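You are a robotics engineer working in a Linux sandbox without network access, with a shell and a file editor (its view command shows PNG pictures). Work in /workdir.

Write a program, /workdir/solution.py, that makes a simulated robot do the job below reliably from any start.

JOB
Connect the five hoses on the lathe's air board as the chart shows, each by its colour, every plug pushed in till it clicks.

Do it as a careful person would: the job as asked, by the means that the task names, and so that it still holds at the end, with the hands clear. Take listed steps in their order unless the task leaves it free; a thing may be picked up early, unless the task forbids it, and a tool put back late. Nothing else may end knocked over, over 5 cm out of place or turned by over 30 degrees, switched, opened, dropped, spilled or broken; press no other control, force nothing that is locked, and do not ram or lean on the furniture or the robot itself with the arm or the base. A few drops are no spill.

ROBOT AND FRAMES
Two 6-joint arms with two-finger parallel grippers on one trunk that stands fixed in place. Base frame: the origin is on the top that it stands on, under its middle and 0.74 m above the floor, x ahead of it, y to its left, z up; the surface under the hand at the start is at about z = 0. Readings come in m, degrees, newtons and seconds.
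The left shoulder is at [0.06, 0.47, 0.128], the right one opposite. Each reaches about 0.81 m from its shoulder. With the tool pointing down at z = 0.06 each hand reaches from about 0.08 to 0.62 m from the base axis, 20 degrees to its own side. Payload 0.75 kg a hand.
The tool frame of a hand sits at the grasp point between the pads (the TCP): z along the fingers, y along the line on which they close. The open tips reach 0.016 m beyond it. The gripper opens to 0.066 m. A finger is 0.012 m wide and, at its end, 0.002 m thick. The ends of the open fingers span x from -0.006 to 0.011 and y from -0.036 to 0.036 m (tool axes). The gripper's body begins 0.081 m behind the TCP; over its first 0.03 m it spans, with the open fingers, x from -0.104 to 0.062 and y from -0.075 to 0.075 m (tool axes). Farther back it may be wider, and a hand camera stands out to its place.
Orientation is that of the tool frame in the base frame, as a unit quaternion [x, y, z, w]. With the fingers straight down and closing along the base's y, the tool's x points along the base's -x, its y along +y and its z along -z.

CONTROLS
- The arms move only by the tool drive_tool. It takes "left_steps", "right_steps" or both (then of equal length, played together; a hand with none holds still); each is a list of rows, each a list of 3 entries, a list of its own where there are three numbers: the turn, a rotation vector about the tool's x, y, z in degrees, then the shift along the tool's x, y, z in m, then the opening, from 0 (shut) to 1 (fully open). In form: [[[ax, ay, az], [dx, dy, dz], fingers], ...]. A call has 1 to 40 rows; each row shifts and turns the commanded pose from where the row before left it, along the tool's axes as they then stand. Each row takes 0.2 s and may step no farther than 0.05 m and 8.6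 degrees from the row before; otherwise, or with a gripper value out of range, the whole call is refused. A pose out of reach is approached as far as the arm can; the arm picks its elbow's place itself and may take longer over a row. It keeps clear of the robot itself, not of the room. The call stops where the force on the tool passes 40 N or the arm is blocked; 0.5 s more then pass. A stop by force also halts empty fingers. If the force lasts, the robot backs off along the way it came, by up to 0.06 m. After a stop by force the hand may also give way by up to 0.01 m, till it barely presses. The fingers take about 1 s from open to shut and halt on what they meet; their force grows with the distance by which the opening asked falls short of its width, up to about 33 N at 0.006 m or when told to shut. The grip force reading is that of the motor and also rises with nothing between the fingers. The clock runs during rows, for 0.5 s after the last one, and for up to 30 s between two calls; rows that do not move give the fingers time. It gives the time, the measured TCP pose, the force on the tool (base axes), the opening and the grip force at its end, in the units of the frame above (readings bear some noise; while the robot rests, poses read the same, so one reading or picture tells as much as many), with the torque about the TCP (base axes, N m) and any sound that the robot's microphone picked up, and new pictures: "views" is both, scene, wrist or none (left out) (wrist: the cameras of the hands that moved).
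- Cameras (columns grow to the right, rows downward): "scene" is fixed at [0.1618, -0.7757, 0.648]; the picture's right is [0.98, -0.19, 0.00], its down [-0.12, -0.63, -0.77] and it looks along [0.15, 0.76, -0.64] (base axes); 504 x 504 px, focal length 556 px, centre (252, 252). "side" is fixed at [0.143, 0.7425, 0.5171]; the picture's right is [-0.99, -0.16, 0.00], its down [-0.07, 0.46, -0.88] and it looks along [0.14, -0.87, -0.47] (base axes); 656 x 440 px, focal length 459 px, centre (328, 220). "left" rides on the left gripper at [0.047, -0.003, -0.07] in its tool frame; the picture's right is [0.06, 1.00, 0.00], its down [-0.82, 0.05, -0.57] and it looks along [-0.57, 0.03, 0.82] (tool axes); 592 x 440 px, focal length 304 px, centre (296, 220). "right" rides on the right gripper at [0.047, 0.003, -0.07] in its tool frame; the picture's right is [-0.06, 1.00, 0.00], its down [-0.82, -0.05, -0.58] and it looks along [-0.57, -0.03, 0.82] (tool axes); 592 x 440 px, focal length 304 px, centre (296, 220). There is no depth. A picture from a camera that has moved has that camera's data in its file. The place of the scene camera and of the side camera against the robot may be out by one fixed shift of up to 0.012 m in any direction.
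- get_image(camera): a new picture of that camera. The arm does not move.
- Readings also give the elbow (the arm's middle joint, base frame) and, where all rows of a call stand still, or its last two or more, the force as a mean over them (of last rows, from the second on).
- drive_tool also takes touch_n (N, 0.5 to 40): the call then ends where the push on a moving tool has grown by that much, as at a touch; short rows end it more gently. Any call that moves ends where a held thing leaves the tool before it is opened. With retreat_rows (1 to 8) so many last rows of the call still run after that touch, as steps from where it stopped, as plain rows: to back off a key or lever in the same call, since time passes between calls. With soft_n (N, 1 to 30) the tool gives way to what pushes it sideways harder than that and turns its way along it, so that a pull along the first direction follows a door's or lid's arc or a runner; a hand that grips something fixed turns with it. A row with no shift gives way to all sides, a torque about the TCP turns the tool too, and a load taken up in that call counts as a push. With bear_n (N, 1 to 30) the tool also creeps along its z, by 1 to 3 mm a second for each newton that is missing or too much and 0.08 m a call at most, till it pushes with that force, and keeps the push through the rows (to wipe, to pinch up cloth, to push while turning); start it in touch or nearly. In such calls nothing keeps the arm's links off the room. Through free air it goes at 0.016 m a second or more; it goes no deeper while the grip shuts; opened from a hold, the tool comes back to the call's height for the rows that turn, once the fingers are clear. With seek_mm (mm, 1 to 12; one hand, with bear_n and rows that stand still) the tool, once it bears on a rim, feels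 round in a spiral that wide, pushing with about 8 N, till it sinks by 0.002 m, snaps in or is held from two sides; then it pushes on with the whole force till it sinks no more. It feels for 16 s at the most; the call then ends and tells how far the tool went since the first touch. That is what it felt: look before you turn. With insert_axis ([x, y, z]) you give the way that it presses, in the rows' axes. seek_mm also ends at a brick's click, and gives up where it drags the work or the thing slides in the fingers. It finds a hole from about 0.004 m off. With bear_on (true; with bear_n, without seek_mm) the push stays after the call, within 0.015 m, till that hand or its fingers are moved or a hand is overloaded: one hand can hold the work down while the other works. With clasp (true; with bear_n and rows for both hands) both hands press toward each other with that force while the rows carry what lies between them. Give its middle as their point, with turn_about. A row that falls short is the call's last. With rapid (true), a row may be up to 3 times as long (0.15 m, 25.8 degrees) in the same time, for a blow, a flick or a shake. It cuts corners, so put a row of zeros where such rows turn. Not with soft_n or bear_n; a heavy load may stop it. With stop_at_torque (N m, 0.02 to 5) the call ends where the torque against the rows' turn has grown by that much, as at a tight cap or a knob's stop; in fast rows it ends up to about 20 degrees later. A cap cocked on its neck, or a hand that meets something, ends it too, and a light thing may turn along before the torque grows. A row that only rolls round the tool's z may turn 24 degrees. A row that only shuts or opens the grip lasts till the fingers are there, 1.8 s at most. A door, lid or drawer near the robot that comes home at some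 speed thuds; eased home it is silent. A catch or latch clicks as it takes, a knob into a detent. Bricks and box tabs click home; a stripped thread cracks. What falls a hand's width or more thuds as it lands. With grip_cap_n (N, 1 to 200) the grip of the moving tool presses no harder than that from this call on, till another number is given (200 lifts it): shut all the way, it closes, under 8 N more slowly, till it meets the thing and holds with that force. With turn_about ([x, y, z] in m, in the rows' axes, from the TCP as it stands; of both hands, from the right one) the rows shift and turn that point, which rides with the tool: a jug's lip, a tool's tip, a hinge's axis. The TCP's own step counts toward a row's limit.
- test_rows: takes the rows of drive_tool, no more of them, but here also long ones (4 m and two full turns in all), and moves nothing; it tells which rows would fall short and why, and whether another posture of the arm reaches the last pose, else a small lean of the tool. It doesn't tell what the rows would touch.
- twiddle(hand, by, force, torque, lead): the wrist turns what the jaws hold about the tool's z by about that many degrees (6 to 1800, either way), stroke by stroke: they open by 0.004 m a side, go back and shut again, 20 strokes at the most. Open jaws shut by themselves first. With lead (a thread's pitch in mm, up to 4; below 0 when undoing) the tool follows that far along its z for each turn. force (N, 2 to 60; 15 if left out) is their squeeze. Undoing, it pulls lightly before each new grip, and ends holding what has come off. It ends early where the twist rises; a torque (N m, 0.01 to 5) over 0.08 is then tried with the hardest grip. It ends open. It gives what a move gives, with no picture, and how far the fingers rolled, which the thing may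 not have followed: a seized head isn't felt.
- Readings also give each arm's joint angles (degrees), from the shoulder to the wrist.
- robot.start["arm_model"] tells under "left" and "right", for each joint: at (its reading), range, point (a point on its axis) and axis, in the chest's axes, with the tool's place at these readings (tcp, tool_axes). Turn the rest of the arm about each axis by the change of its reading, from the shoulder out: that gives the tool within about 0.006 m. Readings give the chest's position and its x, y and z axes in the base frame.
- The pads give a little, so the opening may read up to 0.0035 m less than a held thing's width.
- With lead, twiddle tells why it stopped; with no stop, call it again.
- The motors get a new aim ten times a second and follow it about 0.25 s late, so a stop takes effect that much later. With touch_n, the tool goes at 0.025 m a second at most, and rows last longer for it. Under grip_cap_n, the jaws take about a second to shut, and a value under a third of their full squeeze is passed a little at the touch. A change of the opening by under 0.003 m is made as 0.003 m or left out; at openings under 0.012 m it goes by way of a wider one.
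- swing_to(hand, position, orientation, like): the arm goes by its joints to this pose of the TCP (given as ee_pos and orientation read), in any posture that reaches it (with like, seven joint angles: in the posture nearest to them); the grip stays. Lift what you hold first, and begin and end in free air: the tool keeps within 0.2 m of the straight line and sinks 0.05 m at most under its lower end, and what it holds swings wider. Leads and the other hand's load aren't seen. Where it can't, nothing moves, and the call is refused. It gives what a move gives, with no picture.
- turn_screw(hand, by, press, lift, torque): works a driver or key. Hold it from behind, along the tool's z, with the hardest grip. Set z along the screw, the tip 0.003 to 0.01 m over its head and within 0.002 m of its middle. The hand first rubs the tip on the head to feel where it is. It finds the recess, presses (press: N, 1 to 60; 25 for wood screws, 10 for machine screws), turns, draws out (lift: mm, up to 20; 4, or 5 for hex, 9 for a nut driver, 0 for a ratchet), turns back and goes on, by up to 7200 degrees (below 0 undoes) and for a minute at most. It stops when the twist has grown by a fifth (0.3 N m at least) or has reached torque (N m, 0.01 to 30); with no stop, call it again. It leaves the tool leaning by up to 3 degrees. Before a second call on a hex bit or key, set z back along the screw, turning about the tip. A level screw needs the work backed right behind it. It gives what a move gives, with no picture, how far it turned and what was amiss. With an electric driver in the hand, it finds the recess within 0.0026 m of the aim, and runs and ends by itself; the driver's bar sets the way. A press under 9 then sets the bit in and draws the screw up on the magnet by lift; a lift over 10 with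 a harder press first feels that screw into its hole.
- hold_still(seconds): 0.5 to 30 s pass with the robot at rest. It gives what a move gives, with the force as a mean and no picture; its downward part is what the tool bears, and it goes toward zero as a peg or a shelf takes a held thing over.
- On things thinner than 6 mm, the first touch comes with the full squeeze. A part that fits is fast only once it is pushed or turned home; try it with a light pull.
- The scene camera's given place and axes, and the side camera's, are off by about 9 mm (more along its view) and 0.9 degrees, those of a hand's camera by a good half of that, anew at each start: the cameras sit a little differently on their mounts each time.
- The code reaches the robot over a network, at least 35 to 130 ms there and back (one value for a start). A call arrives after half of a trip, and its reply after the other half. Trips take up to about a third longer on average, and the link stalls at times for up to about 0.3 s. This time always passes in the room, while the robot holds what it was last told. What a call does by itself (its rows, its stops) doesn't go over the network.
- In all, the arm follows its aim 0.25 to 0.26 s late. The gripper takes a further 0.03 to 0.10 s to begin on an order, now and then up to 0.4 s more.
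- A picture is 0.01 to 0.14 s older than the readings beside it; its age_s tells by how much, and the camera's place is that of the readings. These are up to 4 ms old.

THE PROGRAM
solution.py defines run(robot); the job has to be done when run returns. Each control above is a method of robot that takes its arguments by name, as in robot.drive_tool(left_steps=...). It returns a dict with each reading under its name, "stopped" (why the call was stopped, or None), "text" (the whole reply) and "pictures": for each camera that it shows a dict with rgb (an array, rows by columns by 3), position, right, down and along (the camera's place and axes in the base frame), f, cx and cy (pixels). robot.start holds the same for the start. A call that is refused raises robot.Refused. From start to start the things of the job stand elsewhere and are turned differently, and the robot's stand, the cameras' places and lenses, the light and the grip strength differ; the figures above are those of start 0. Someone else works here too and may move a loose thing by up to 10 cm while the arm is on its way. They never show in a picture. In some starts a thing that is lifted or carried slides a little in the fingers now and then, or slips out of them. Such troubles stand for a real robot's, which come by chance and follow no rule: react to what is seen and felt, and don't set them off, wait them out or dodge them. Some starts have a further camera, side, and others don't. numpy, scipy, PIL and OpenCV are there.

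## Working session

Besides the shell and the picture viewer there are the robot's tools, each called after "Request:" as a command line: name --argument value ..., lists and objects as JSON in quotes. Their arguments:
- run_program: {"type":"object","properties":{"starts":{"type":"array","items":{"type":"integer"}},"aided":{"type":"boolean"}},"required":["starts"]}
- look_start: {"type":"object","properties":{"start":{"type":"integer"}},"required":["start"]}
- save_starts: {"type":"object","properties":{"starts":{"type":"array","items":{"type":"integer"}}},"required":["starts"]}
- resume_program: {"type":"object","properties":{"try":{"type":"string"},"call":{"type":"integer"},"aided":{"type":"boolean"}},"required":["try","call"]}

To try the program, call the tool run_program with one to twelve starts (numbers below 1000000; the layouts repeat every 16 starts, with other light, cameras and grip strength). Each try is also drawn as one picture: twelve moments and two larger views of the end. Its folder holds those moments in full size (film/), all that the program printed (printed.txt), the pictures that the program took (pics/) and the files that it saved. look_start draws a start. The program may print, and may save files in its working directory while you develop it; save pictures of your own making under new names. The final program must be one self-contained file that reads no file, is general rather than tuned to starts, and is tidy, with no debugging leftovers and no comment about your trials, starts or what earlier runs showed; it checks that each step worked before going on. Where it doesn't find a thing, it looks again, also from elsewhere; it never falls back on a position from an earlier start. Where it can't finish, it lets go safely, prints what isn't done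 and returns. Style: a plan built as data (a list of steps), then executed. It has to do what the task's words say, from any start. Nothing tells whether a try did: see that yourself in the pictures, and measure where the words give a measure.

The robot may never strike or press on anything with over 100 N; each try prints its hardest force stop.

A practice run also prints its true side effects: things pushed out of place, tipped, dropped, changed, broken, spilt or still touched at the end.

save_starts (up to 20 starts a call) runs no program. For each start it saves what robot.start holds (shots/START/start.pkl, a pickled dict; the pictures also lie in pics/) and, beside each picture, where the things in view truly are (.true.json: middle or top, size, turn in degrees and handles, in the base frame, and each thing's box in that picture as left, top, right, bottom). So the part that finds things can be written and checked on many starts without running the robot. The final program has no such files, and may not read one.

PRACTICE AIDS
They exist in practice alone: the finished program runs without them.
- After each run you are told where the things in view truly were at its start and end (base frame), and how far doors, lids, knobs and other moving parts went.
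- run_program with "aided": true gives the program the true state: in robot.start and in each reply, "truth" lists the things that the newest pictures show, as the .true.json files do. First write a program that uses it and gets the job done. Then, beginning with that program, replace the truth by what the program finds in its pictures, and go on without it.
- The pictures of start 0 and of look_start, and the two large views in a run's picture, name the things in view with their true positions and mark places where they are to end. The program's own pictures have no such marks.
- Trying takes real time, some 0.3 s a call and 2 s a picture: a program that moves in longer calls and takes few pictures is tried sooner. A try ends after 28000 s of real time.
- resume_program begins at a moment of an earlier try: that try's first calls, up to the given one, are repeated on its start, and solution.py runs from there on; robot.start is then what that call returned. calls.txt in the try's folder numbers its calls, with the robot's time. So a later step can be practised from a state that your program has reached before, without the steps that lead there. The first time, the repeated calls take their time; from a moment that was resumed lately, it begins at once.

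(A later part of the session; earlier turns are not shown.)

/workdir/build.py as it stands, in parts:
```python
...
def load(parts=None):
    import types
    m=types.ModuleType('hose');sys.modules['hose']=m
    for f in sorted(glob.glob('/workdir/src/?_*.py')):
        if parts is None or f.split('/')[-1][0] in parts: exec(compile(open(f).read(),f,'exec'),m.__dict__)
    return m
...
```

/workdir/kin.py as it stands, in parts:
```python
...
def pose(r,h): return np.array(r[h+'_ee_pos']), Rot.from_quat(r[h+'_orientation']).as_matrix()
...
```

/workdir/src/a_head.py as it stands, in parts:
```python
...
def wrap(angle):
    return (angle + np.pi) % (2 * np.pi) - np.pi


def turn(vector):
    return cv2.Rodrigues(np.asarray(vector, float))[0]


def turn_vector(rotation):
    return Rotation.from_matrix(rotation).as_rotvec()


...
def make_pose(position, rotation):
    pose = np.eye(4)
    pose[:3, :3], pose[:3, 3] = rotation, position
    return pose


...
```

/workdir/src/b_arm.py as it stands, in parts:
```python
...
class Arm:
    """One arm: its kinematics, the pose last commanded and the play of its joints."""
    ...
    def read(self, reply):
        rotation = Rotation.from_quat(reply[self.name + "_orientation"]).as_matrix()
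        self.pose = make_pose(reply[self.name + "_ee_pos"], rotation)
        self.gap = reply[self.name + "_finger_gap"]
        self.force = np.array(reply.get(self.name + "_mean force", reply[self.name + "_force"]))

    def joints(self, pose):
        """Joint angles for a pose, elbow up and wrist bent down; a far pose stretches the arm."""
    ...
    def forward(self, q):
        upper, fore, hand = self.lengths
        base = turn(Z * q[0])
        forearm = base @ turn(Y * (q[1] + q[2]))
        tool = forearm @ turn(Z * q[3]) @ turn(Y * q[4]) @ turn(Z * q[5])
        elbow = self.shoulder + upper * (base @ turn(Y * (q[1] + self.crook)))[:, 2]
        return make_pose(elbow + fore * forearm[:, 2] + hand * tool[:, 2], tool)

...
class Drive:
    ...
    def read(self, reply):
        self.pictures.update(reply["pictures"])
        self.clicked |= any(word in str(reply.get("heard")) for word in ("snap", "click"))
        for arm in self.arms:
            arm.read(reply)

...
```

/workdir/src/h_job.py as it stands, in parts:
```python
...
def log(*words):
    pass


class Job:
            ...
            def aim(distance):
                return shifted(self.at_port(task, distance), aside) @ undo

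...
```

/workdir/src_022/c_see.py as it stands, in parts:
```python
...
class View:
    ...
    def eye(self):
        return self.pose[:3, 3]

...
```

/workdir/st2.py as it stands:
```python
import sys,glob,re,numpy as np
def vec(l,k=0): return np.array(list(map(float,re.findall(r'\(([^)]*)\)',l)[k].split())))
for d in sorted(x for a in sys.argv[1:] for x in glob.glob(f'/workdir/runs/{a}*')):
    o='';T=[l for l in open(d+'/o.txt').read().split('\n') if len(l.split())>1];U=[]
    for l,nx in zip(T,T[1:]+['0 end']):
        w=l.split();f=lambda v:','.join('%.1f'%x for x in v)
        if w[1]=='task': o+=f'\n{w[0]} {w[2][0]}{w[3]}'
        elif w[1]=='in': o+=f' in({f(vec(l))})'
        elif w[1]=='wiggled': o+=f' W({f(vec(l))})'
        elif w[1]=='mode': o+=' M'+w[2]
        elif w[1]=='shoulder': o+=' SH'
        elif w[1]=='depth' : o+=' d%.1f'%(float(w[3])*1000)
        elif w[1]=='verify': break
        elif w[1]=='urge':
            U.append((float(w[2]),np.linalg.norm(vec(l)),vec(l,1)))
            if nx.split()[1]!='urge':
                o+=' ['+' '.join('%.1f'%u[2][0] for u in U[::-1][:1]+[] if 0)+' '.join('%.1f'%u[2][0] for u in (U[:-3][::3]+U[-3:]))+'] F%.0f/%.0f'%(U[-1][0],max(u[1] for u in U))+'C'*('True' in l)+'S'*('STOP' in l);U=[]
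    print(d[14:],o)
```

```bash
cd /workdir; python3 st2.py 024 | cut -c1-330; python3 rep.py 024
```

```text
024_start1 
9 rP in(3.2,0.1,0.0) [1.0 5.0 6.3 6.7 10.0] F26/31C d12.5
43 rVALVE in(0.1,2.9,0.2) W(4.6,4.8,-1.8) [0.1] F6/35S in(1.6,0.2,-0.5) W(4.5,0.9,-1.3) [0.1 0.1 0.0 0.0 -0.1] F26/40S d5.3 SH [2.8 6.7 8.2 8.6 8.7 37.2] F28/31C d11.5
109 rOPEN in(0.4,2.1,-3.2) W(6.7,0.3,-2.9) [3.0 8.6 15.3] F11/35S d6.4 d8.9 d5.1
144 lTEST in(2.6,-0.3,-0.2) [0.3 2.8 5.2 5.7 8.1 9.6] F28/32C d13.0
177 lGAUGE in(2.6,-0.7,0.7) [0.8 4.3 4.6 5.0] F18/36 d7.6 SH [4.1 12.7] F8/10 d7.0 SH [4.4 11.5 26.7] F11/14 d6.9 SH [6.9 17.4] F8/15 d7.0 SH [3.8 4.7 5.3 5.5 34.5] F26/31 d7.3
250 lOUT in(3.2,-0.1,0.4) [0.4 3.9 5.8 7.7 8.8] F26/31C d12.2
284 lSUPPLY in(2.3,0.3,-1.1) [0.7 4.1 6.0 8.4 10.5] F26/29C d12.0
316 rCLOSE in(-0.3,0.2,-2.5) W(12.2,-0.4,-0.4) d11.4
341 rA in(3.0,-0.1,-0.3) [0.5 3.3 5.5 6.1 8.5] F26/29C d13.1
373 rOPEN in(0.5,3.8,-1.0) W(7.2,5.5,0.2) [0.2 0.5] F8/37 in(-29.7,-2.5,4.0) W(-9.8,-2.7,7.0) in(-30.7,-1.9,2.4) W(-9.7,-0.8,7.2) in(-30.7,-2.9,2.7) W(-32.4,-3.7,3.9) d6.5 d8.8 d5.1
444 rOPEN in(4.1,-0.5,-0.6) [0.9 3.6 5.1 7.3 8.8] F26/31C d13.4
477 rB in(2.8,0.2,0.1) [1.0 4.2 5.9 8.0 10.0] F26/29C d13.5
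024_start14 
9 rOPEN in(-3.9,0.8,-4.8) W(5.3,-0.3,-1.4) [0.2 0.6 2.1 3.8 5.8] F26/34C d11.5
42 rB in(-2.5,1.8,-2.5) W(3.4,-0.1,-6.5) [0.1 0.3 0.8 1.7 2.0 2.6] F34/34 in(1.8,0.4,0.6) W(5.5,0.8,0.2) [-0.1 -0.2 -0.2 0.1 0.1] F24/36 d6.9 SH [2.8 4.4 5.7 7.4 8.3 9.6] F31/33C d12.8
113 rP in(0.1,0.7,-0.3) W(12.8,0.3,-1.3) d12.9
143 rP d12.7 [-0.2 -0.3 -0.8 -2.9 -33.3] F26/24 in(2.0,0.0,0.2) [0.8 4.5 6.0 6.6 10.1] F26/31C d12.4
185 rVALVE in(-0.8,1.4,0.4) W(4.7,1.7,0.7) [-0.0 0.2 0.5 0.7 1.2] F21/37 d8.0 SH [3.2 4.1 4.5 5.0 5.0 5.0] F34/35 d9.6 SH [2.9 3.5 3.7 3.7 4.1 4.3] F28/36 d10.4 SH [3.6 3.9 4.0 4.0 4.0] F26/36 d10.6
270 lTEST
282 lTEST in(-1.2,-1.3,-0.6) W(7.6,-0.8,0.4) [-0.0 -0.0 -0.0 -0.0 0.1 0.1] F31/37 d8.3 SH [3.1 5.0 5.2 5.5 6.0 6.5] F34/31 d9.9 SH [1.1 4.6 4.9 5.1 5.6 6.2] F28/32C d10.9
354 lGAUGE in(2.5,-0.7,-0.4) [1.0 4.6 6.4 6.6 9.9] F26/31C d13.3
385 rCLOSE in(1.9,0.5,0.1) W(9.0,0.5,-0.1) [-0.0 0.1 0.2 0.4] F18/24C d10.9
415 rA in(1.9,0.0,-0.0) W(8.4,0.4,0.4) [0.1 1.0 1.2 2.9] F16/33C d13.8
443 lOUT in(2.0,-0.1,0.3) W(11.2,0.2,-1.5) d11.0
467 lSUPPLY in(2.6,-0.2,0.3) [0.5 3.9 5.4 5.8 8.5] F26/32C d11.7
024_start3 
9 rP in(-0.2,0.6,-0.9) W(8.7,-0.3,-1.6) [-0.0 -0.0 0.1 0.1 2.6] F26/31C d11.8
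43 rVALVE in(-0.2,1.3,-1.2) W(6.3,0.7,0.2) [-0.1 -0.0 0.3 0.6 1.0 1.2] F31/36 d7.3 SH [3.0 5.4 6.0 13.8] F14/20 d6.6 SH [4.7 5.7 5.8 6.3 35.5] F21/21 d5.8 SH [5.3 11.5 25.8] F11/17 d5.7 SH [4.9 10.0 17.8] F11/13 d5.7
127 lTEST in(-1.0,-0.6,-2.3) W(7.0,0.4,1.5) [-0.1 -0.0 0.4 0.5 0.8 1.5] F34/31 d6.0 SH [2.8 3.9 4.5 4.8 5.3 5.5] F34/33 d7.6 SH [2.9 3.4 3.6 3.9 4.1 4.3] F31/36 d8.2 SH [3.0 4.2 4.6 4.9 5.1 5.5] F34/34 d8.9 SH [4.1 4.5 4.7 5.1 6.0 7.0] F31/37C d13.4
238 lGAUGE in(1.9,-0.4,-0.0) W(8.7,-0.9,-1.1) [-0.0 0.2 0.3 0.5 3.2 4.0] F28/32C d12.3
270 rOPEN in(4.0,0.0,0.7) [0.4 1.4 2.4 3.0 5.1 6.8] F28/33C d11.9
303 rB in(-1.3,3.7,-2.2) W(1.2,5.4,-3.5) in(2.5,0.6,0.3) [0.8 1.6 1.6 1.4] F18/37 d3.3 SH [1.8 6.3 8.0 9.4 9.9 11.4] F31/34C d12.5
364 lOUT in(3.0,-0.0,-0.8) [0.4 4.2 5.0 6.9 8.2] F24/29C d11.4
394 lSUPPLY in(2.2,-0.3,-0.5) [0.9 4.4 6.1 6.6 8.8 10.9] F28/30C d12.3
427 rCLOSE in(2.2,1.2,-2.3) [0.4 2.9 3.2 3.3 3.6] F26/36 d6.2 SH [2.4 3.3 3.9 4.5 7.0 9.0] F28/36C d13.3
476 rA in(1.8,0.2,-0.0) W(7.7,0.3,-0.5) [0.1 -0.0 0.0 0.2 0.2 0.2] F34/27 d6.2 SH [3.0 5.1 6.5 8.9 10.7] F26/34C d13.0
024_start1 |9:rP/10 9C 12.5|43:rVALVE w1xSTOPw9xSTOP 5.3 sh10C 11.5|109:rOPEN w3xSTOP 6.4? 8.9? 5.1? !port OPEN is empty |144:lTEST 10C 13.0|177:lGAUGE 6x 7.6 sh2x 7.0 sh3x 6.9 sh2x 7.0 sh9x 7.3 !the plug in port GAUGE does not go home |250:lOUT 9C 12.2|284:lSUPPLY 9C 12.0|316:rCLOSE w 11.4|341:rA 9C 13.1|373:rOPEN w2xwww !the green plug does not enter port OPEN  6.5? 8.8? 5.1? !port OPEN is empty |444:rOPEN 9C 13.4|477:rB 9C 13.5|502:V 11.7 13.1 12.0 7.4 sh2x 7.5 sh3x 7.2 sh3x 7.6 sh2x 7.4 !the plug in port GAUGE does not go home  7.3 !the fingers did not close on the yellow sleeve  6.7 11.1? 11.7 13.4 11.4 12.1 6.7 sh3x 6.7 sh3x 6.7 sh3x 6.7 sh3x 6.9 !the plug in port GAUGE does not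 go home  6.94xSTOP !the yellow plug has slipped out of the fingers |628:lGAUGE  !the yellow plug is no longer where it was seen |641:UlTEST  13.19x !the arm stopped short: stopped in row 11 (left hand): the held thing left t |665:lTEST/10 7x 14.6? 15.5? 14.0? !port TEST is empty |702:lTEST 3x 14.6? 15.6? 14.1? !port TEST is empty |735:lTEST/20  !the arm stopped short: stopped in row 11 (left hand): the held thing left t |749:lTEST/10  !the fingers did not close on the yellow sleeve |762:lTEST/10  !the yellow plug is no longer where it was seen |769:lTEST  !the fingers did not close on the yellow sleeve |781:lTEST  !the arm stopped short: stopped in row 10 (left hand): the held thing left t |796:lTEST  !the yellow plug sits badly in the fingers  14.7? 15.7? 14.1? !port TEST is empty |815:lTEST  !the yellow plug sits badly in the fingers  14.8? 15.6? 14.1? !port TEST is empty |839:lTEST 11xSTOP 14.9? 15.5? 13.9? !port TEST is empty |881:lTEST  !the arm stopped short: stopped in row 25 (left hand): the held thing left t |894:lGAUGE/-10  !the yellow plug sits badly in the fingers  13.9|913:lTEST w9xSTOP 6.4 sh3x 5.1 sh11x 5.5 sh9C 11.0|987:V 11.4 11.5 14.4? 16.1? 13.7? !port GAUGE is empty  11.2? 11.7? 13.2 12.9 11.3 12.1|1011:UlTEST  11.08x !the arm stopped short: stopped in row 3 (left hand): the held thing left th rrrrrrrrrrrrrrrrrrrrrrrrrr|1066:lTEST/20  !the yellow plug is no longer where it was seen |1073:lTEST  !the yellow plug is no longer where it was seen |1080:*lTEST/10  !the yellow plug is no longer where it was seen |1087:lGAUGE/10  !the yellow plug is no longer where it was seen |1094:lGAUGE/10  !the yellow plug is no longer where it was seen |1098 left [P GAUGE OPEN VALVE OUT A TEST B SUPPLY CLOSE] 
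024_start14 |9:rOPEN w9C 11.5|42:rB/20 w12xw8x 6.9 sh11C 12.8|113:rP/-10 w 12.9|143:UrP  12.79x9C 12.4|185:rVALVE w7x 8.0 sh12x 9.6 sh10x 10.4 sh9x 10.6|270:*lTEST |282:lTEST w11x 8.3 sh12x 9.9 sh10C 10.9|354:lGAUGE 9C 13.3|385:rCLOSE w6C 10.9|415:rA w5C 13.8|443:lOUT w 11.0|467:lSUPPLY 9C 11.7|492:V 10.9 10.6 13.3 9.8 sh7C 12.4 12.2 13.9 12.2 10.6 11.5|517 left [] 
024_start3 |9:rP w9C 11.8|43:rVALVE w11x 7.3 sh4x 6.6 sh7x 5.8 sh3x 5.7 sh3x 5.7 !the plug in port VALVE does not go home |127:lTEST/-20 w12x 6.0 sh12x 7.6 sh11x 8.2 sh12x 8.9 sh11C 13.4|238:lGAUGE w10C 12.3|270:rOPEN 10C 11.9|303:rB w6x 3.3 sh11C 12.5|364:lOUT 8C 11.4|394:lSUPPLY 10C 12.3|427:rCLOSE 9x 6.2 sh10C 13.3|476:rA w12x 6.2 sh9C 13.0|525:V 11.4 11.2 12.4 13.1 5.7 sh12x 9.5 sh6x 10.0 sh3x 10.1 sh6C 10.7 11.3 11.9 13.5 11.7|592 left [] 
```

```bash
cd /workdir && cat > st3.py <<'E'
import sys,glob,re,numpy as np
def vec(l,k=0): return np.array(list(map(float,re.findall(r'\(([^)]*)\)',l)[k].split())))
f=lambda v:','.join('%.1f'%x for x in v)
for d in sorted(x for a in sys.argv[1:] for x in glob.glob(f'/workdir/runs/{a}*')):
    print(d[14:]);N=[]
    for l in open(d+'/o.txt').read().split('\n'):
        w=l.split()
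        if len(w)<2: continue
        if w[1]=='verify': break
        if w[1]=='task': t=f'{w[2][0]}{w[3]}'
        elif w[1]=='held': h=f(vec(l))+' p%.0f y%.0f'%(np.degrees(np.arcsin(vec(l,1)[2]/1000)),vec(l,1)[1]/17.5)
        elif w[1]=='near': N.append(f(vec(l)))
        elif w[1]=='in': print(w[0],t,h,'|',' '.join(N[1:]),'| IN',f(vec(l)),'F','%.0f,%.0f,%.0f'%tuple(vec(l,1)),'BAD'*bool(vec(l)[0]<1.5));N=[]
E
python3 st3.py 024 022_start2
```

```text
022_start2
23 rCLOSE -2.5,-0.1,12.5 p18 y1 | -6.7,0.1,1.2 -4.5,0.4,1.2 | IN 3.3,0.3,1.7 F -14,-4,-4 
75 rA 0.1,-0.2,12.1 p18 y1 | -6.7,0.2,0.7 -4.3,-0.5,1.4 -4.0,-0.4,1.5 -3.6,-0.6,1.7 -4.0,-1.2,0.0 | IN 5.6,0.4,1.4 F -12,-5,-2 
107 rP -0.8,-0.2,18.1 p18 y0 | -8.1,-0.1,1.4 -2.8,-0.0,0.1 -3.9,-0.7,-2.5 -3.4,0.3,-1.2 -1.6,0.7,-0.3 | IN 4.9,0.2,1.0 F -12,-3,-2 
134 rVALVE -1.0,-0.2,13.0 p18 y1 | -7.4,-1.3,1.1 -4.0,-0.4,1.2 | IN 6.3,0.1,0.8 F -14,-4,0 
163 lTEST -1.5,-0.0,13.0 p17 y0 | -6.3,-0.5,1.2 -3.7,-0.4,1.3 | IN 4.9,-0.4,1.8 F -14,4,-2 
209 lGAUGE -2.1,0.1,14.1 p19 y-0 | -7.1,0.2,1.1 -3.6,-0.0,1.6 | IN 4.7,0.0,2.1 F -14,9,-2 
247 lOUT -0.3,-0.0,15.3 p18 y-1 | -7.0,0.8,1.4 -3.7,-1.1,1.5 -3.4,-0.9,0.1 -2.9,-0.4,0.5 -3.0,-0.3,0.4 | IN 3.0,-0.8,1.1 F -14,3,-1 
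294 lSUPPLY -2.0,0.1,13.6 p18 y-1 | -6.2,0.1,0.9 -4.0,-0.4,1.4 | IN 4.9,-0.1,1.3 F -11,3,-1 
325 rOPEN -1.4,-0.3,11.3 p15 y0 | -6.5,0.8,0.7 -3.6,0.9,1.3 -3.2,0.2,1.5 | IN 3.0,-0.0,2.0 F -14,-3,-5 
348 rB -0.7,-0.3,11.6 p19 y0 | -7.3,-1.4,0.3 -4.3,0.7,1.2 -2.9,0.1,1.3 | IN 4.9,0.1,1.7 F -13,-8,-4 
024_start1
26 rP 1.0,-0.5,13.1 p23 y1 | -7.7,-1.1,0.2 -3.7,0.6,-1.1 -3.2,1.4,0.3 -3.2,1.5,0.4 -3.2,1.3,0.5 | IN 3.2,0.1,0.0 F -12,-13,-1 
58 rVALVE 0.3,-0.4,12.6 p19 y0 | -6.4,0.1,0.4 -4.7,-0.5,-0.5 -2.3,0.8,0.7 -2.6,-0.2,0.7 -2.4,0.2,0.9 | IN 0.1,2.9,0.2 F -14,-16,-0 BAD
72 rVALVE 5.6,-0.3,10.1 p9 y0 | -8.4,-0.2,1.4 -4.0,-0.5,1.6 -1.4,-0.9,1.3 -2.1,-1.0,1.4 -2.1,-0.5,-0.3 | IN 1.6,0.2,-0.5 F -16,-19,-3 
126 rOPEN -1.6,-0.8,12.4 p21 y-1 | -7.9,0.6,0.6 -3.9,-1.1,-0.1 -3.3,0.7,0.5 -2.1,1.0,0.1 -3.3,-0.0,-0.2 | IN 0.4,2.1,-3.2 F -21,-5,2 BAD
159 lTEST -1.6,0.2,12.3 p20 y1 | -6.8,-0.2,0.4 -2.3,-0.6,0.5 -3.0,-0.0,0.3 | IN 2.6,-0.3,-0.2 F -12,12,2 
189 lGAUGE -1.9,0.0,13.7 p20 y-1 | -7.5,0.6,-1.7 -3.9,-0.3,0.2 | IN 2.6,-0.7,0.7 F -14,18,0 
267 lOUT -2.6,0.2,13.3 p20 y0 | -6.0,0.5,-1.4 -4.0,-0.7,0.1 -2.6,-1.0,1.0 -2.8,0.8,0.2 -2.6,0.0,0.4 | IN 3.2,-0.1,0.4 F -12,10,1 
299 lSUPPLY -2.0,0.1,13.1 p21 y-0 | -7.3,-0.5,-1.1 -3.7,-0.3,0.9 -3.0,0.3,-1.0 -3.5,1.4,-2.2 -2.9,0.5,-1.8 | IN 2.3,0.3,-1.1 F -12,14,1 
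331 rCLOSE -0.5,-0.7,11.4 p21 y-1 | -7.2,0.7,0.4 -4.2,-0.5,0.3 -2.1,0.2,0.2 | IN -0.3,0.2,-2.5 F -22,-9,3 BAD
356 rA -1.2,-0.5,12.6 p20 y-0 | -6.7,-0.6,0.5 -3.7,0.4,-0.5 -3.3,-0.8,-1.9 -3.2,-0.9,-0.8 -3.2,-0.3,-0.3 | IN 3.0,-0.1,-0.3 F -14,-12,1 
390 rOPEN -1.4,-0.6,12.6 p19 y0 | -6.8,-0.5,-0.2 -2.8,-1.4,0.1 -2.9,1.6,0.4 -3.2,2.2,0.4 -3.3,2.1,0.3 | IN 0.5,3.8,-1.0 F -20,-4,2 BAD
406 rOPEN 4.4,-0.5,10.5 p-12 y1 | -26.9,-1.3,2.6 -27.8,-2.0,3.0 -28.8,-2.0,3.3 -29.0,-2.0,3.4 -29.3,-2.1,3.7 | IN -29.7,-2.5,4.0 F 3,1,3 BAD
418 rOPEN 4.4,-0.6,10.5 p-11 y0 | -28.6,-0.9,1.5 -28.8,-1.0,1.5 -29.4,-1.3,2.0 -29.8,-1.5,2.2 -29.9,-1.4,2.2 | IN -30.7,-1.9,2.4 F 3,0,4 BAD
430 rOPEN 4.4,-0.5,10.3 p-12 y0 | -28.0,-2.1,1.0 -29.2,-2.4,1.7 -29.4,-2.8,1.9 -29.6,-2.8,1.9 -30.1,-2.9,2.2 | IN -30.7,-2.9,2.7 F 2,2,4 BAD
460 rOPEN -1.8,-0.7,12.0 p20 y-1 | -8.2,-0.8,0.0 -2.7,1.2,1.0 -1.6,-0.4,0.3 | IN 4.1,-0.5,-0.6 F -16,-6,3 
489 rB -2.0,-0.5,12.4 p19 y1 | -6.5,-0.1,-0.1 -4.1,-0.5,-0.1 | IN 2.8,0.2,0.1 F -13,-9,0 
024_start14
23 rOPEN -0.7,-0.2,12.2 p20 y-0 | -7.2,-1.0,-0.4 -4.1,-0.2,-0.2 | IN -3.9,0.8,-4.8 F -28,-7,3 BAD
54 rB -1.6,-0.2,16.4 p21 y0 | -5.5,-0.2,0.4 -4.2,0.3,-0.2 | IN -2.5,1.8,-2.5 F -19,-12,2 BAD
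76 rB 2.4,-0.2,14.6 p6 y0 | -7.5,-0.6,1.4 -3.1,-0.1,1.2 | IN 1.8,0.4,0.6 F -14,-11,0 
127 rP -0.7,-0.4,15.5 p26 y-0 | -6.8,-0.8,-0.2 -3.3,-0.4,-0.2 | IN 0.1,0.7,-0.3 F -16,-18,1 BAD
168 rP -0.7,-0.3,16.5 p14 y0 | -7.1,-0.0,0.3 -4.0,0.3,-0.1 | IN 2.0,0.0,0.2 F -12,-14,-1 
200 rVALVE -1.1,-0.1,11.0 p18 y2 | -7.3,-0.0,0.9 -4.2,-0.6,-1.0 -2.3,1.0,-0.4 -2.1,1.0,0.1 -2.1,0.7,0.2 | IN -0.8,1.4,0.4 F -16,-20,1 BAD
296 lTEST -2.0,0.3,12.1 p19 y1 | -6.2,0.9,0.3 -4.0,0.4,0.3 | IN -1.2,-1.3,-0.6 F -21,16,4 BAD
368 lGAUGE -2.1,0.2,12.2 p17 y-0 | -7.8,-1.0,0.7 -4.5,0.5,-1.0 -3.3,0.7,-0.1 -2.2,0.1,-0.1 | IN 2.5,-0.7,-0.4 F -14,18,-0 
399 rCLOSE -0.4,-0.3,11.8 p20 y0 | -7.6,-0.7,-0.8 -4.1,0.1,0.0 | IN 1.9,0.5,0.1 F -14,-7,4 
428 rA -0.9,-0.3,11.9 p18 y0 | -7.7,0.5,-0.2 -3.1,0.3,0.7 -2.8,0.0,0.4 | IN 1.9,0.0,-0.0 F -14,-12,2 
457 lOUT -1.7,0.4,12.3 p15 y0 | -7.0,-0.4,-0.4 -3.2,-0.4,0.1 | IN 2.0,-0.1,0.3 F -13,9,2 
479 lSUPPLY -0.9,0.3,11.7 p20 y-0 | -7.0,-0.1,-0.2 -4.8,0.5,-0.2 | IN 2.6,-0.2,0.3 F -14,16,0 
024_start3
24 rP -2.1,-0.3,13.9 p27 y1 | -7.1,-0.2,-0.4 -2.8,-0.4,0.7 -3.5,0.4,-0.2 | IN -0.2,0.6,-0.9 F -14,-12,5 BAD
58 rVALVE -1.0,-0.1,11.0 p25 y1 | -6.2,0.1,2.9 -4.2,-0.7,-2.3 -3.8,-1.5,-0.7 -3.1,-1.7,-0.4 -2.2,-0.2,-0.6 | IN -0.2,1.3,-1.2 F -16,-22,0 BAD
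141 lTEST -1.3,0.4,15.3 p17 y-0 | -7.4,0.7,0.5 -3.8,0.1,-0.3 | IN -1.0,-0.6,-2.3 F -17,11,1 BAD
250 lGAUGE -2.8,0.3,12.5 p18 y-1 | -7.1,-0.5,0.1 -3.4,0.2,-0.5 | IN 1.9,-0.4,-0.0 F -12,15,-1 
285 rOPEN -1.2,-0.4,11.9 p21 y0 | -7.3,-1.0,0.3 -5.0,-1.5,-0.8 -1.5,0.4,0.3 | IN 4.0,0.0,0.7 F -17,-5,4 
318 rB -0.3,-0.4,11.1 p21 y1 | -6.6,0.4,0.9 -4.4,-1.2,-0.4 -3.4,-0.6,-1.1 -2.3,2.6,1.1 -2.2,2.5,1.2 | IN -1.3,3.7,-2.2 F -19,-11,1 BAD
331 rB 1.6,-0.2,9.8 p4 y1 | -6.5,0.0,0.5 -4.7,-1.1,1.0 -2.4,1.1,1.5 -2.3,0.7,0.9 -2.2,0.5,0.8 | IN 2.5,0.6,0.3 F -16,-11,-1 
378 lOUT -0.8,0.3,12.0 p20 y-1 | -6.5,-1.3,0.4 -4.1,0.2,0.2 | IN 3.0,-0.0,-0.8 F -13,9,4 
409 lSUPPLY -0.6,0.4,12.6 p20 y-1 | -6.7,-0.9,0.7 -4.0,-0.5,0.4 -3.3,0.7,-0.1 -2.1,-0.4,0.6 -2.2,-0.5,0.4 | IN 2.2,-0.3,-0.5 F -10,12,-0 
441 rCLOSE -1.5,-0.2,12.1 p17 y1 | -7.2,-0.2,0.5 -3.6,-0.3,0.2 | IN 2.2,1.2,-2.3 F -14,-7,1 
490 rA -1.9,-0.3,12.1 p21 y0 | -6.9,2.0,0.2 -3.3,-1.3,-0.7 -2.3,-0.4,0.0 | IN 1.8,0.2,-0.0 F -13,-13,1 
```

```bash
cd /workdir && awk '$1>=72 && $1<=125' runs/024_start3/o.txt | grep -E "urge|depth|shoulder" | cut -c1-110 | tail -26;  awk '$1>=189 && $1<=235' runs/024_start1/o.txt | grep -E "urge|depth|shoulder" | cut -c1-110 | head -22; python3 - <<'E'
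import pickle
L=pickle.load(open('/workdir/runs/024_start3/log.pkl','rb'))
for i in range(21,25): r=L[i][2];print(r['right_ee_pos'],r['right_orientation'],r['right_joint angles'])
E
```

```text
76 depth VALVE 0.0073 0.64 [[0.91 (0.0 0.2 -0.1)]]
79 shoulder
80 urge 6.00 (-3.5 -2.0 -1.5) (3.0 -1.7 0.4) 0.0094 False 
81 urge 8.50 (-11.0 -10.2 -2.6) (5.4 -2.2 2.1) 0.0092 False 
82 urge 11.00 (-15.8 -12.0 -2.2) (6.0 -0.5 5.1) 0.0094 False 
83 urge 13.50 (-10.2 -5.2 1.1) (13.8 -3.7 8.0) 0.0094 False 
87 depth VALVE 0.0066 0.67 [[0.92 (0.0 0.2 0.1)]]
90 shoulder
91 urge 6.00 (1.0 7.3 0.8) (4.7 -0.7 0.8) 0.0103 False 
92 urge 8.50 (-12.0 -9.0 -3.0) (5.2 -0.7 1.7) 0.0101 False 
93 urge 11.00 (-15.7 -11.4 -2.4) (5.5 0.1 4.0) 0.0101 False 
94 urge 13.50 (-15.9 -7.3 -0.6) (5.7 0.2 4.3) 0.0101 False 
95 urge 16.00 (-19.7 -8.5 -0.8) (5.8 0.4 4.4) 0.0101 False 
96 urge 18.50 (-19.0 -3.7 0.9) (6.3 0.4 5.0) 0.0103 False 
97 urge 21.00 (-8.5 -1.3 1.2) (35.5 -16.2 10.1) 0.0100 False 
101 depth VALVE 0.0058 0.67 [[0.92 (0.0 0.2 0.1)]]
104 shoulder
105 urge 6.00 (-5.8 -7.7 -2.6) (5.3 -2.7 2.4) 0.0100 False 
106 urge 8.50 (-7.5 -7.0 -1.1) (11.5 -4.5 5.1) 0.0101 False 
107 urge 11.00 (-9.1 -14.4 -2.0) (25.8 -8.1 13.0) 0.0100 False 
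111 depth VALVE 0.0057 0.69 [[0.93 (0.0 0.1 0.0)]]
114 shoulder
115 urge 6.00 (-1.9 0.9 -0.5) (4.9 -2.1 0.7) 0.0101 False 
116 urge 8.50 (-9.5 -9.1 -1.5) (10.0 -2.2 5.4) 0.0101 False 
117 urge 11.00 (-10.2 -8.0 1.2) (17.8 -5.1 8.8) 0.0101 False 
121 depth VALVE 0.0057 0.69 [[0.93 (0.0 0.1 0.1)]]
190 urge 6.00 (-12.1 10.2 1.0) (0.8 -0.1 -0.1) 0.0134 False 
191 urge 8.50 (-15.7 13.3 -0.3) (1.2 -0.2 -0.1) 0.0134 False 
192 urge 11.00 (-16.0 11.2 -1.7) (3.1 0.1 -0.2) 0.0134 False 
193 urge 13.50 (-21.9 16.4 -1.1) (4.3 -0.1 -0.3) 0.0134 False 
194 urge 16.00 (-28.3 20.0 -0.8) (4.6 -0.3 -0.2) 0.0134 False 
195 urge 18.50 (-30.1 19.5 -0.1) (5.0 -0.6 -0.2) 0.0134 False 
200 depth GAUGE 0.0076 0.61 [[0.91 (0.0 0.5 -0.0)]]
203 shoulder
204 urge 6.00 (-3.4 1.2 -1.4) (4.1 2.0 0.4) 0.0093 False 
205 urge 8.50 (-7.3 7.0 -1.6) (12.7 4.3 4.6) 0.0093 False 
209 depth GAUGE 0.0070 0.63 [[0.91 (0.0 0.6 -0.0)]]
212 shoulder
213 urge 6.00 (0.9 -5.2 -0.2) (4.4 1.3 0.1) 0.0099 False 
214 urge 8.50 (-10.3 9.1 -2.0) (11.5 3.0 5.3) 0.0102 False 
215 urge 11.00 (-8.3 11.2 -0.5) (26.7 9.3 10.3) 0.0099 False 
219 depth GAUGE 0.0069 0.62 [[0.91 (0.0 0.3 0.4)]]
222 shoulder
223 urge 6.00 (-5.7 9.5 -3.0) (6.9 3.0 2.5) 0.0099 False 
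224 urge 8.50 (-7.5 12.3 -2.1) (17.4 4.6 10.0) 0.0099 False 
228 depth GAUGE 0.0070 0.63 [[0.91 (0.0 0.6 0.1)]]
231 shoulder
232 urge 6.00 (-3.0 0.2 -1.4) (3.8 0.9 0.4) 0.0099 False 
[0.3894, -0.0847, 0.0595] [0.006, 0.966, 0.001, 0.258] [59.2, 25.7, 0.0, 92.2, -33.5, 51.0, 78.8]
[0.3936, -0.0853, 0.0605] [0.002, 0.966, 0.003, 0.259] [58.7, 25.7, 0.0, 91.9, -33.3, 50.6, 77.8]
[0.393, -0.0844, 0.0598] [0.006, 0.967, 0.005, 0.256] [58.6, 25.8, 0.0, 91.8, -32.8, 50.5, 78.0]
[0.3966, -0.084, 0.0594] [0.011, 0.968, 0.002, 0.251] [58.2, 26.5, 0.0, 90.5, -31.9, 51.5, 77.1]
```

```bash
cd /workdir && cat > an_k.py <<'E'
import sys,pickle,numpy as np,build,glob
H=build.load('ab');np.set_printoptions(precision=2,suppress=True,linewidth=160);D=H.DEG
def track(d):
    L=pickle.load(open(d+'/log.pkl','rb'));arms={n:H.Arm(n,L[0][2]) for n in('left','right')};out={}
    for i,(n,k,r) in enumerate(L):
        if n not in('drive_tool','hold_still'): continue
        for s,a in arms.items():
            a.read(r);rows=k.get(s+'_steps')
            if not rows: continue
            for t,sh,_ in rows: a.aim=a.aim@H.make_pose(sh,H.turn(np.array(t)*D))
            if r['stopped'] or 'seek_mm' in k or any('out of reach' in x for x in r): a.aim=a.pose;continue
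            q=a.joints(a.pose);J=[]
            for e in np.eye(6):
                p=a.forward(q+1e-4*e);J.append(np.r_[(p-a.pose)[:3,3],H.turn_vector(p[:3,:3]@a.pose[:3,:3].T)]/1e-4)
            out[i]=dict(arm=s,q=q,lead=H.wrap(a.joints(a.aim)-q),tau=-np.array(J)@np.r_[a.force,r.get(s+'_mean torque',r[s+'_torque'])],F=a.force,J=np.array(J),pos=a.pose[:3,3])
    return out
if __name__=='__main__':
  for d in sorted(x for a in sys.argv[1:] for x in glob.glob(f'/workdir/runs/{a}*')):
    O=track(d);U=[int(l.split()[0]) for l in open(d+'/o.txt') if len(l.split())>1 and l.split()[1] in('urge','near','ramp')]
    for s in('left','right'):
        P=[O[i] for i in U if i in O and O[i]['arm']==s]
        A=np.array([p['lead'] for p in P]);T=np.array([p['tau'] for p in P])
        fit=[np.polyfit(A[:,j],T[:,j],1) for j in range(6)]
        print(d[14:],s,len(P),'K',np.array(fit)[:,0],'c',np.array(fit)[:,1],'res',np.array([np.std(T[:,j]-np.polyval(fit[j],A[:,j])) for j in range(6)]))
E
python3 an_k.py 024 022
```

```text
022_start14 left 68 K [128.76   9.33   5.04  39.96  23.37   3.94] c [ 1.11 -0.72 -3.62  1.18 -2.72  0.03] res [1.72 2.2  3.27 0.98 2.06 0.06]
022_start14 right 88 K [111.47  60.57  64.04  30.52  43.17   2.09] c [-1.68 -0.99 -4.75 -1.48 -3.04 -0.03] res [1.74 1.64 2.78 0.93 1.5  0.08]
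022_start2 left 69 K [144.04   1.82   0.66  48.93 105.58   7.75] c [ 1.06  0.35 -5.23  1.04 -2.03  0.05] res [1.03 1.02 2.37 0.74 0.97 0.07]
022_start2 right 86 K [168.28  31.88 351.61  65.74 106.52   8.63] c [ 0.83 -0.24 -1.2  -0.65 -0.88  0.04] res [0.43 0.8  1.46 0.24 0.97 0.07]
022_start9 left 54 K [138.76  56.48 120.16  43.46  90.06   4.41] c [ 0.7  -1.13 -4.31  1.   -1.6   0.03] res [1.51 1.92 2.79 0.76 1.44 0.07]
022_start9 right 71 K [154.6   49.45 218.35  49.69  74.22   1.36] c [ 0.07 -0.68 -2.27 -0.39 -2.45 -0.07] res [0.6  1.02 1.78 0.58 0.9  0.08]
024_start1 left 181 K [145.68  10.95 302.09  69.21 118.89   6.35] c [ 0.26 -0.75 -0.53 -0.16 -1.72  0.01] res [0.73 1.19 2.46 0.51 1.88 0.08]
024_start1 right 105 K [147.5   12.66 329.07  52.71 109.94   1.16] c [-0.03 -1.45 -1.3  -0.57 -1.86 -0.01] res [0.98 1.39 2.76 0.64 1.62 0.06]
024_start14 left 65 K [161.9  142.13 300.61  64.48  89.36   5.25] c [-0.81 -2.68 -2.4   0.33 -2.49 -0.01] res [0.73 0.93 1.63 0.43 0.77 0.05]
024_start14 right 142 K [149.3  -30.48 321.92  64.43  70.97   4.85] c [-0.1  -1.58 -0.32 -0.59 -2.7   0.03] res [1.21 1.13 1.94 0.62 1.63 0.07]
024_start3 left 101 K [157.91  81.61 324.76  68.06  88.18   6.47] c [-0.37 -1.98 -2.02  0.2  -1.9  -0.02] res [0.4  1.32 1.91 0.38 1.06 0.07]
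024_start3 right 164 K [ 81.23  12.15 312.17  30.06  73.65   2.1 ] c [-2.18 -1.26 -1.54 -1.2  -2.55  0.01] res [2.11 0.99 1.84 0.91 1.18 0.08]
```

```bash
cd /workdir && cat > z.py <<'E'
from an_k import *
for d,rng in(('024_start1',range(186,196)),('024_start14',range(369,378)),('024_start3',range(285,297))):
    O=track('runs/'+d);print(d)
    for i in rng:
        if i in O: p=O[i];print(i,'lead',p['lead']/D,'tau',p['tau'],'K*lead',p['lead']*H.Arm.STIFFNESS,'F',p['F'])
    print('J x',p['J'][:,0],'y',p['J'][:,1],'z',p['J'][:,2])
import pickle;L=pickle.load(open('runs/024_start3/log.pkl','rb'));print([k for k in L[290][2] if 'right' in k])
E
python3 z.py
```

```text
024_start1
186 lead [-0.12  0.39 -1.3   0.09  0.6   0.45] tau [-0.15 -0.32 -2.47  0.16 -2.1  -0.04] K*lead [-0.39  1.37 -7.47  0.12  2.09  0.16] F [-5.6  7.7  1.1]
187 lead [-0.13  0.22 -1.25  0.19  0.69  0.29] tau [-1.06 -1.9  -5.07  0.37 -3.33  0.  ] K*lead [-0.41  0.78 -7.19  0.25  2.4   0.1 ] F [-9.3 15.6 -1.6]
188 lead [-0.09  0.08 -0.96  0.15  0.13  0.16] tau [-0.52 -1.42 -4.67  0.53 -3.38  0.02] K*lead [-0.29  0.29 -5.56  0.19  0.44  0.06] F [-9.8 14.2 -0.4]
189 lead [ 0.    0.26 -1.    0.65 -0.07  0.14] tau [ 0.06 -1.27 -5.66  0.76 -4.21  0.06] K*lead [ 0.    0.9  -5.76  0.85 -0.25  0.05] F [-14.3  18.1   0.1]
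190 lead [ 0.63  0.05 -1.18  0.98  0.27  0.06] tau [ 1.69 -0.59 -3.69  0.97 -2.96  0.04] K*lead [ 1.97  0.16 -6.82  1.29  0.93  0.02] F [-12.05  10.18   1.01]
191 lead [ 1.04 -0.02 -1.16  1.22  0.04  0.11] tau [ 2.29 -1.54 -5.19  1.66 -3.7   0.03] K*lead [ 3.27 -0.06 -6.68  1.6   0.15  0.04] F [-15.66  13.29  -0.31]
192 lead [ 1.21 -0.04 -1.25  1.61  0.23 -0.4 ] tau [ 3.17 -2.43 -5.44  1.75 -3.58 -0.1 ] K*lead [ 3.8  -0.15 -7.22  2.11  0.81 -0.14] F [-15.99  11.25  -1.71]
193 lead [ 1.67 -0.02 -1.46  1.73  0.25  0.02] tau [ 4.01 -2.19 -6.73  2.22 -4.54 -0.  ] K*lead [ 5.26 -0.06 -8.42  2.27  0.87  0.01] F [-21.87  16.39  -1.15]
194 lead [ 2.04 -0.19 -1.16  2.32 -0.31 -0.05] tau [ 5.61 -2.46 -8.28  2.76 -5.75 -0.05] K*lead [ 6.41 -0.66 -6.69  3.04 -1.07 -0.02] F [-28.33  20.04  -0.84]
195 lead [ 2.41 -0.47 -0.72  2.63 -0.88 -0.04] tau [ 6.56 -2.08 -8.12  3.16 -5.8  -0.01] K*lead [ 7.58 -1.64 -4.16  3.44 -3.06 -0.01] F [-30.09  19.47  -0.1 ]
J x [ 0.44 -0.04 -0.14  0.16 -0.08 -0.  ] y [0.35 0.06 0.22 0.08 0.18 0.  ] z [ 0.   -0.56 -0.32  0.06 -0.02  0.  ]
024_start14
369 lead [ 1.05  0.17 -0.06  0.63 -0.55 -0.15] tau [ 1.25 -2.47 -6.33  1.3  -4.26  0.04] K*lead [ 3.3   0.6  -0.37  0.83 -1.91 -0.05] F [-16.26  17.39  -2.  ]
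370 lead [ 1.48  0.27 -0.37  0.81 -0.44 -0.11] tau [ 2.08 -2.22 -5.84  1.65 -4.05  0.01] K*lead [ 4.65  0.93 -2.14  1.06 -1.54 -0.04] F [-16.26  14.88  -1.32]
371 lead [ 1.64  0.14 -0.29  1.15 -0.43 -0.65] tau [ 3.34 -2.79 -5.53  1.75 -3.58 -0.07] K*lead [ 5.16  0.49 -1.66  1.51 -1.5  -0.23] F [-16.2   11.08  -2.42]
372 lead [ 2.12  0.29 -0.72  1.46 -0.26 -0.36] tau [ 4.22 -2.86 -6.65  2.3  -4.35 -0.07] K*lead [ 6.66  1.02 -4.12  1.91 -0.92 -0.13] F [-20.84  14.74  -2.29]
373 lead [ 2.44  0.19 -0.56  1.88 -0.5  -0.48] tau [ 5.89 -1.74 -5.14  2.71 -3.84  0.  ] K*lead [ 7.67  0.67 -3.2   2.47 -1.76 -0.17] F [-20.55   8.88   0.04]
374 lead [ 2.84  0.13 -0.52  2.13 -0.72 -0.57] tau [ 6.89 -2.68 -7.35  3.07 -4.95 -0.07] K*lead [ 8.94  0.46 -3.    2.79 -2.52 -0.2 ] F [-27.41  15.44  -1.68]
375 lead [ 3.2   0.21 -0.77  2.47 -0.62 -0.42] tau [ 8.19 -1.4  -4.85  3.19 -3.66 -0.09] K*lead [10.06  0.74 -4.46  3.23 -2.17 -0.15] F [-23.6    6.37   0.6 ]
376 lead [ 3.58  0.11 -0.74  2.76 -0.73 -0.28] tau [ 8.6  -2.68 -7.05  3.93 -4.77 -0.02] K*lead [11.26  0.39 -4.28  3.61 -2.55 -0.1 ] F [-28.93  12.24  -1.43]
377 lead [ 3.7  -0.12 -0.5   2.91 -0.66 -0.81] tau [ 8.84 -3.95 -7.05  3.92 -4.35 -0.09] K*lead [11.64 -0.41 -2.88  3.8  -2.3  -0.28] F [-26.93   8.83  -3.61]
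J x [ 0.44 -0.04 -0.14  0.16 -0.09 -0.  ] y [ 0.36  0.06  0.21  0.09  0.18 -0.  ] z [-0.   -0.57 -0.32  0.06 -0.02 -0.  ]
024_start3
285 lead [ 0.74  0.38 -0.56 -2.06  0.2   1.74] tau [-0.39  0.65 -4.87 -0.49 -2.56 -0.02] K*lead [ 2.31  1.33 -3.23 -2.7   0.7   0.61] F [-17.   -5.1   4.3]
286 lead [ 0.56 -0.01 -0.67 -2.28 -0.05  1.85] tau [-0.23 -0.54 -5.66 -0.69 -2.78 -0.08] K*lead [ 1.77 -0.04 -3.84 -2.98 -0.18  0.65] F [-16.16  -5.16   1.49]
287 lead [ 0.4  -0.12 -0.67 -2.32 -0.43  1.55] tau [-0.65 -1.61 -6.68 -0.9  -3.44 -0.06] K*lead [ 1.26 -0.43 -3.84 -3.04 -1.49  0.54] F [-16.9   -3.78   0.31]
288 lead [ 0.3  -0.16 -0.8  -2.49 -0.53  1.7 ] tau [-1.01 -1.61 -7.15 -0.85 -3.18  0.06] K*lead [ 0.94 -0.56 -4.58 -3.26 -1.86  0.59] F [-18.8   -4.15  -1.11]
289 lead [ 0.18 -0.2  -0.95 -2.57 -0.65  1.53] tau [-1.27 -1.54 -7.21 -1.18 -3.52 -0.08] K*lead [ 0.55 -0.68 -5.48 -3.37 -2.27  0.54] F [-19.45  -3.06   0.4 ]
290 lead [ 0.01 -0.24 -1.08 -2.55 -0.84  1.49] tau [-1.51 -2.55 -9.28 -1.16 -4.    0.13] K*lead [ 0.04 -0.82 -6.22 -3.34 -2.95  0.52] F [-23.38  -4.62  -2.69]
291 lead [-0.18 -0.34 -1.24 -2.29 -0.9   0.98] tau [-1.67 -2.   -9.05 -1.52 -4.29 -0.1 ] K*lead [-0.57 -1.18 -7.12 -2.99 -3.15  0.34] F [-24.38  -3.72   0.03]
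292 lead [-0.2  -0.38 -1.32 -2.74 -1.07  1.21] tau [ -2.17  -2.54 -10.27  -1.46  -4.62   0.1 ] K*lead [-0.62 -1.33 -7.59 -3.58 -3.74  0.42] F [-27.18  -3.8   -1.47]
293 lead [-0.25 -0.4  -1.43 -2.88 -1.23  1.76] tau [ -2.71  -2.51 -10.43  -1.58  -4.99   0.13] K*lead [-0.78 -1.4  -8.21 -3.77 -4.29  0.61] F [-28.24  -2.36  -0.12]
294 lead [-0.17 -0.6  -1.45 -3.16 -1.06  2.25] tau [ -2.63  -4.03 -12.04  -1.62  -5.07   0.2 ] K*lead [-0.54 -2.1  -8.36 -4.14 -3.7   0.79] F [-29.28  -3.5   -5.2 ]
295 lead [-0.46 -0.62 -1.64 -2.66 -1.28  1.28] tau [ -2.66  -3.54 -12.61  -1.81  -5.39   0.16] K*lead [-1.43 -2.16 -9.46 -3.48 -4.48  0.45] F [-32.39  -4.58  -3.57]
296 lead [ 0.81 -0.6  -0.09 -1.9   0.21  1.8 ] tau [ 0.12 -0.73 -0.   -0.05  0.22  0.03] K*lead [ 2.55 -2.1  -0.54 -2.49  0.74  0.63] F [ 2.1  0.1 -2.2]
J x [-0.13 -0.06 -0.33 -0.07 -0.14  0.  ] y [ 0.35 -0.03 -0.16  0.09 -0.13  0.  ] z [ 0.   -0.37 -0.3  -0.03 -0.06  0.  ]
['right_ee_pos', 'right_orientation', 'right_force', 'right_mean force', 'right_torque', 'right_finger_gap', 'right_finger_force', 'right_joint angles', 'right_elbow', "right joints allow a turn about the tool's z of"]
```

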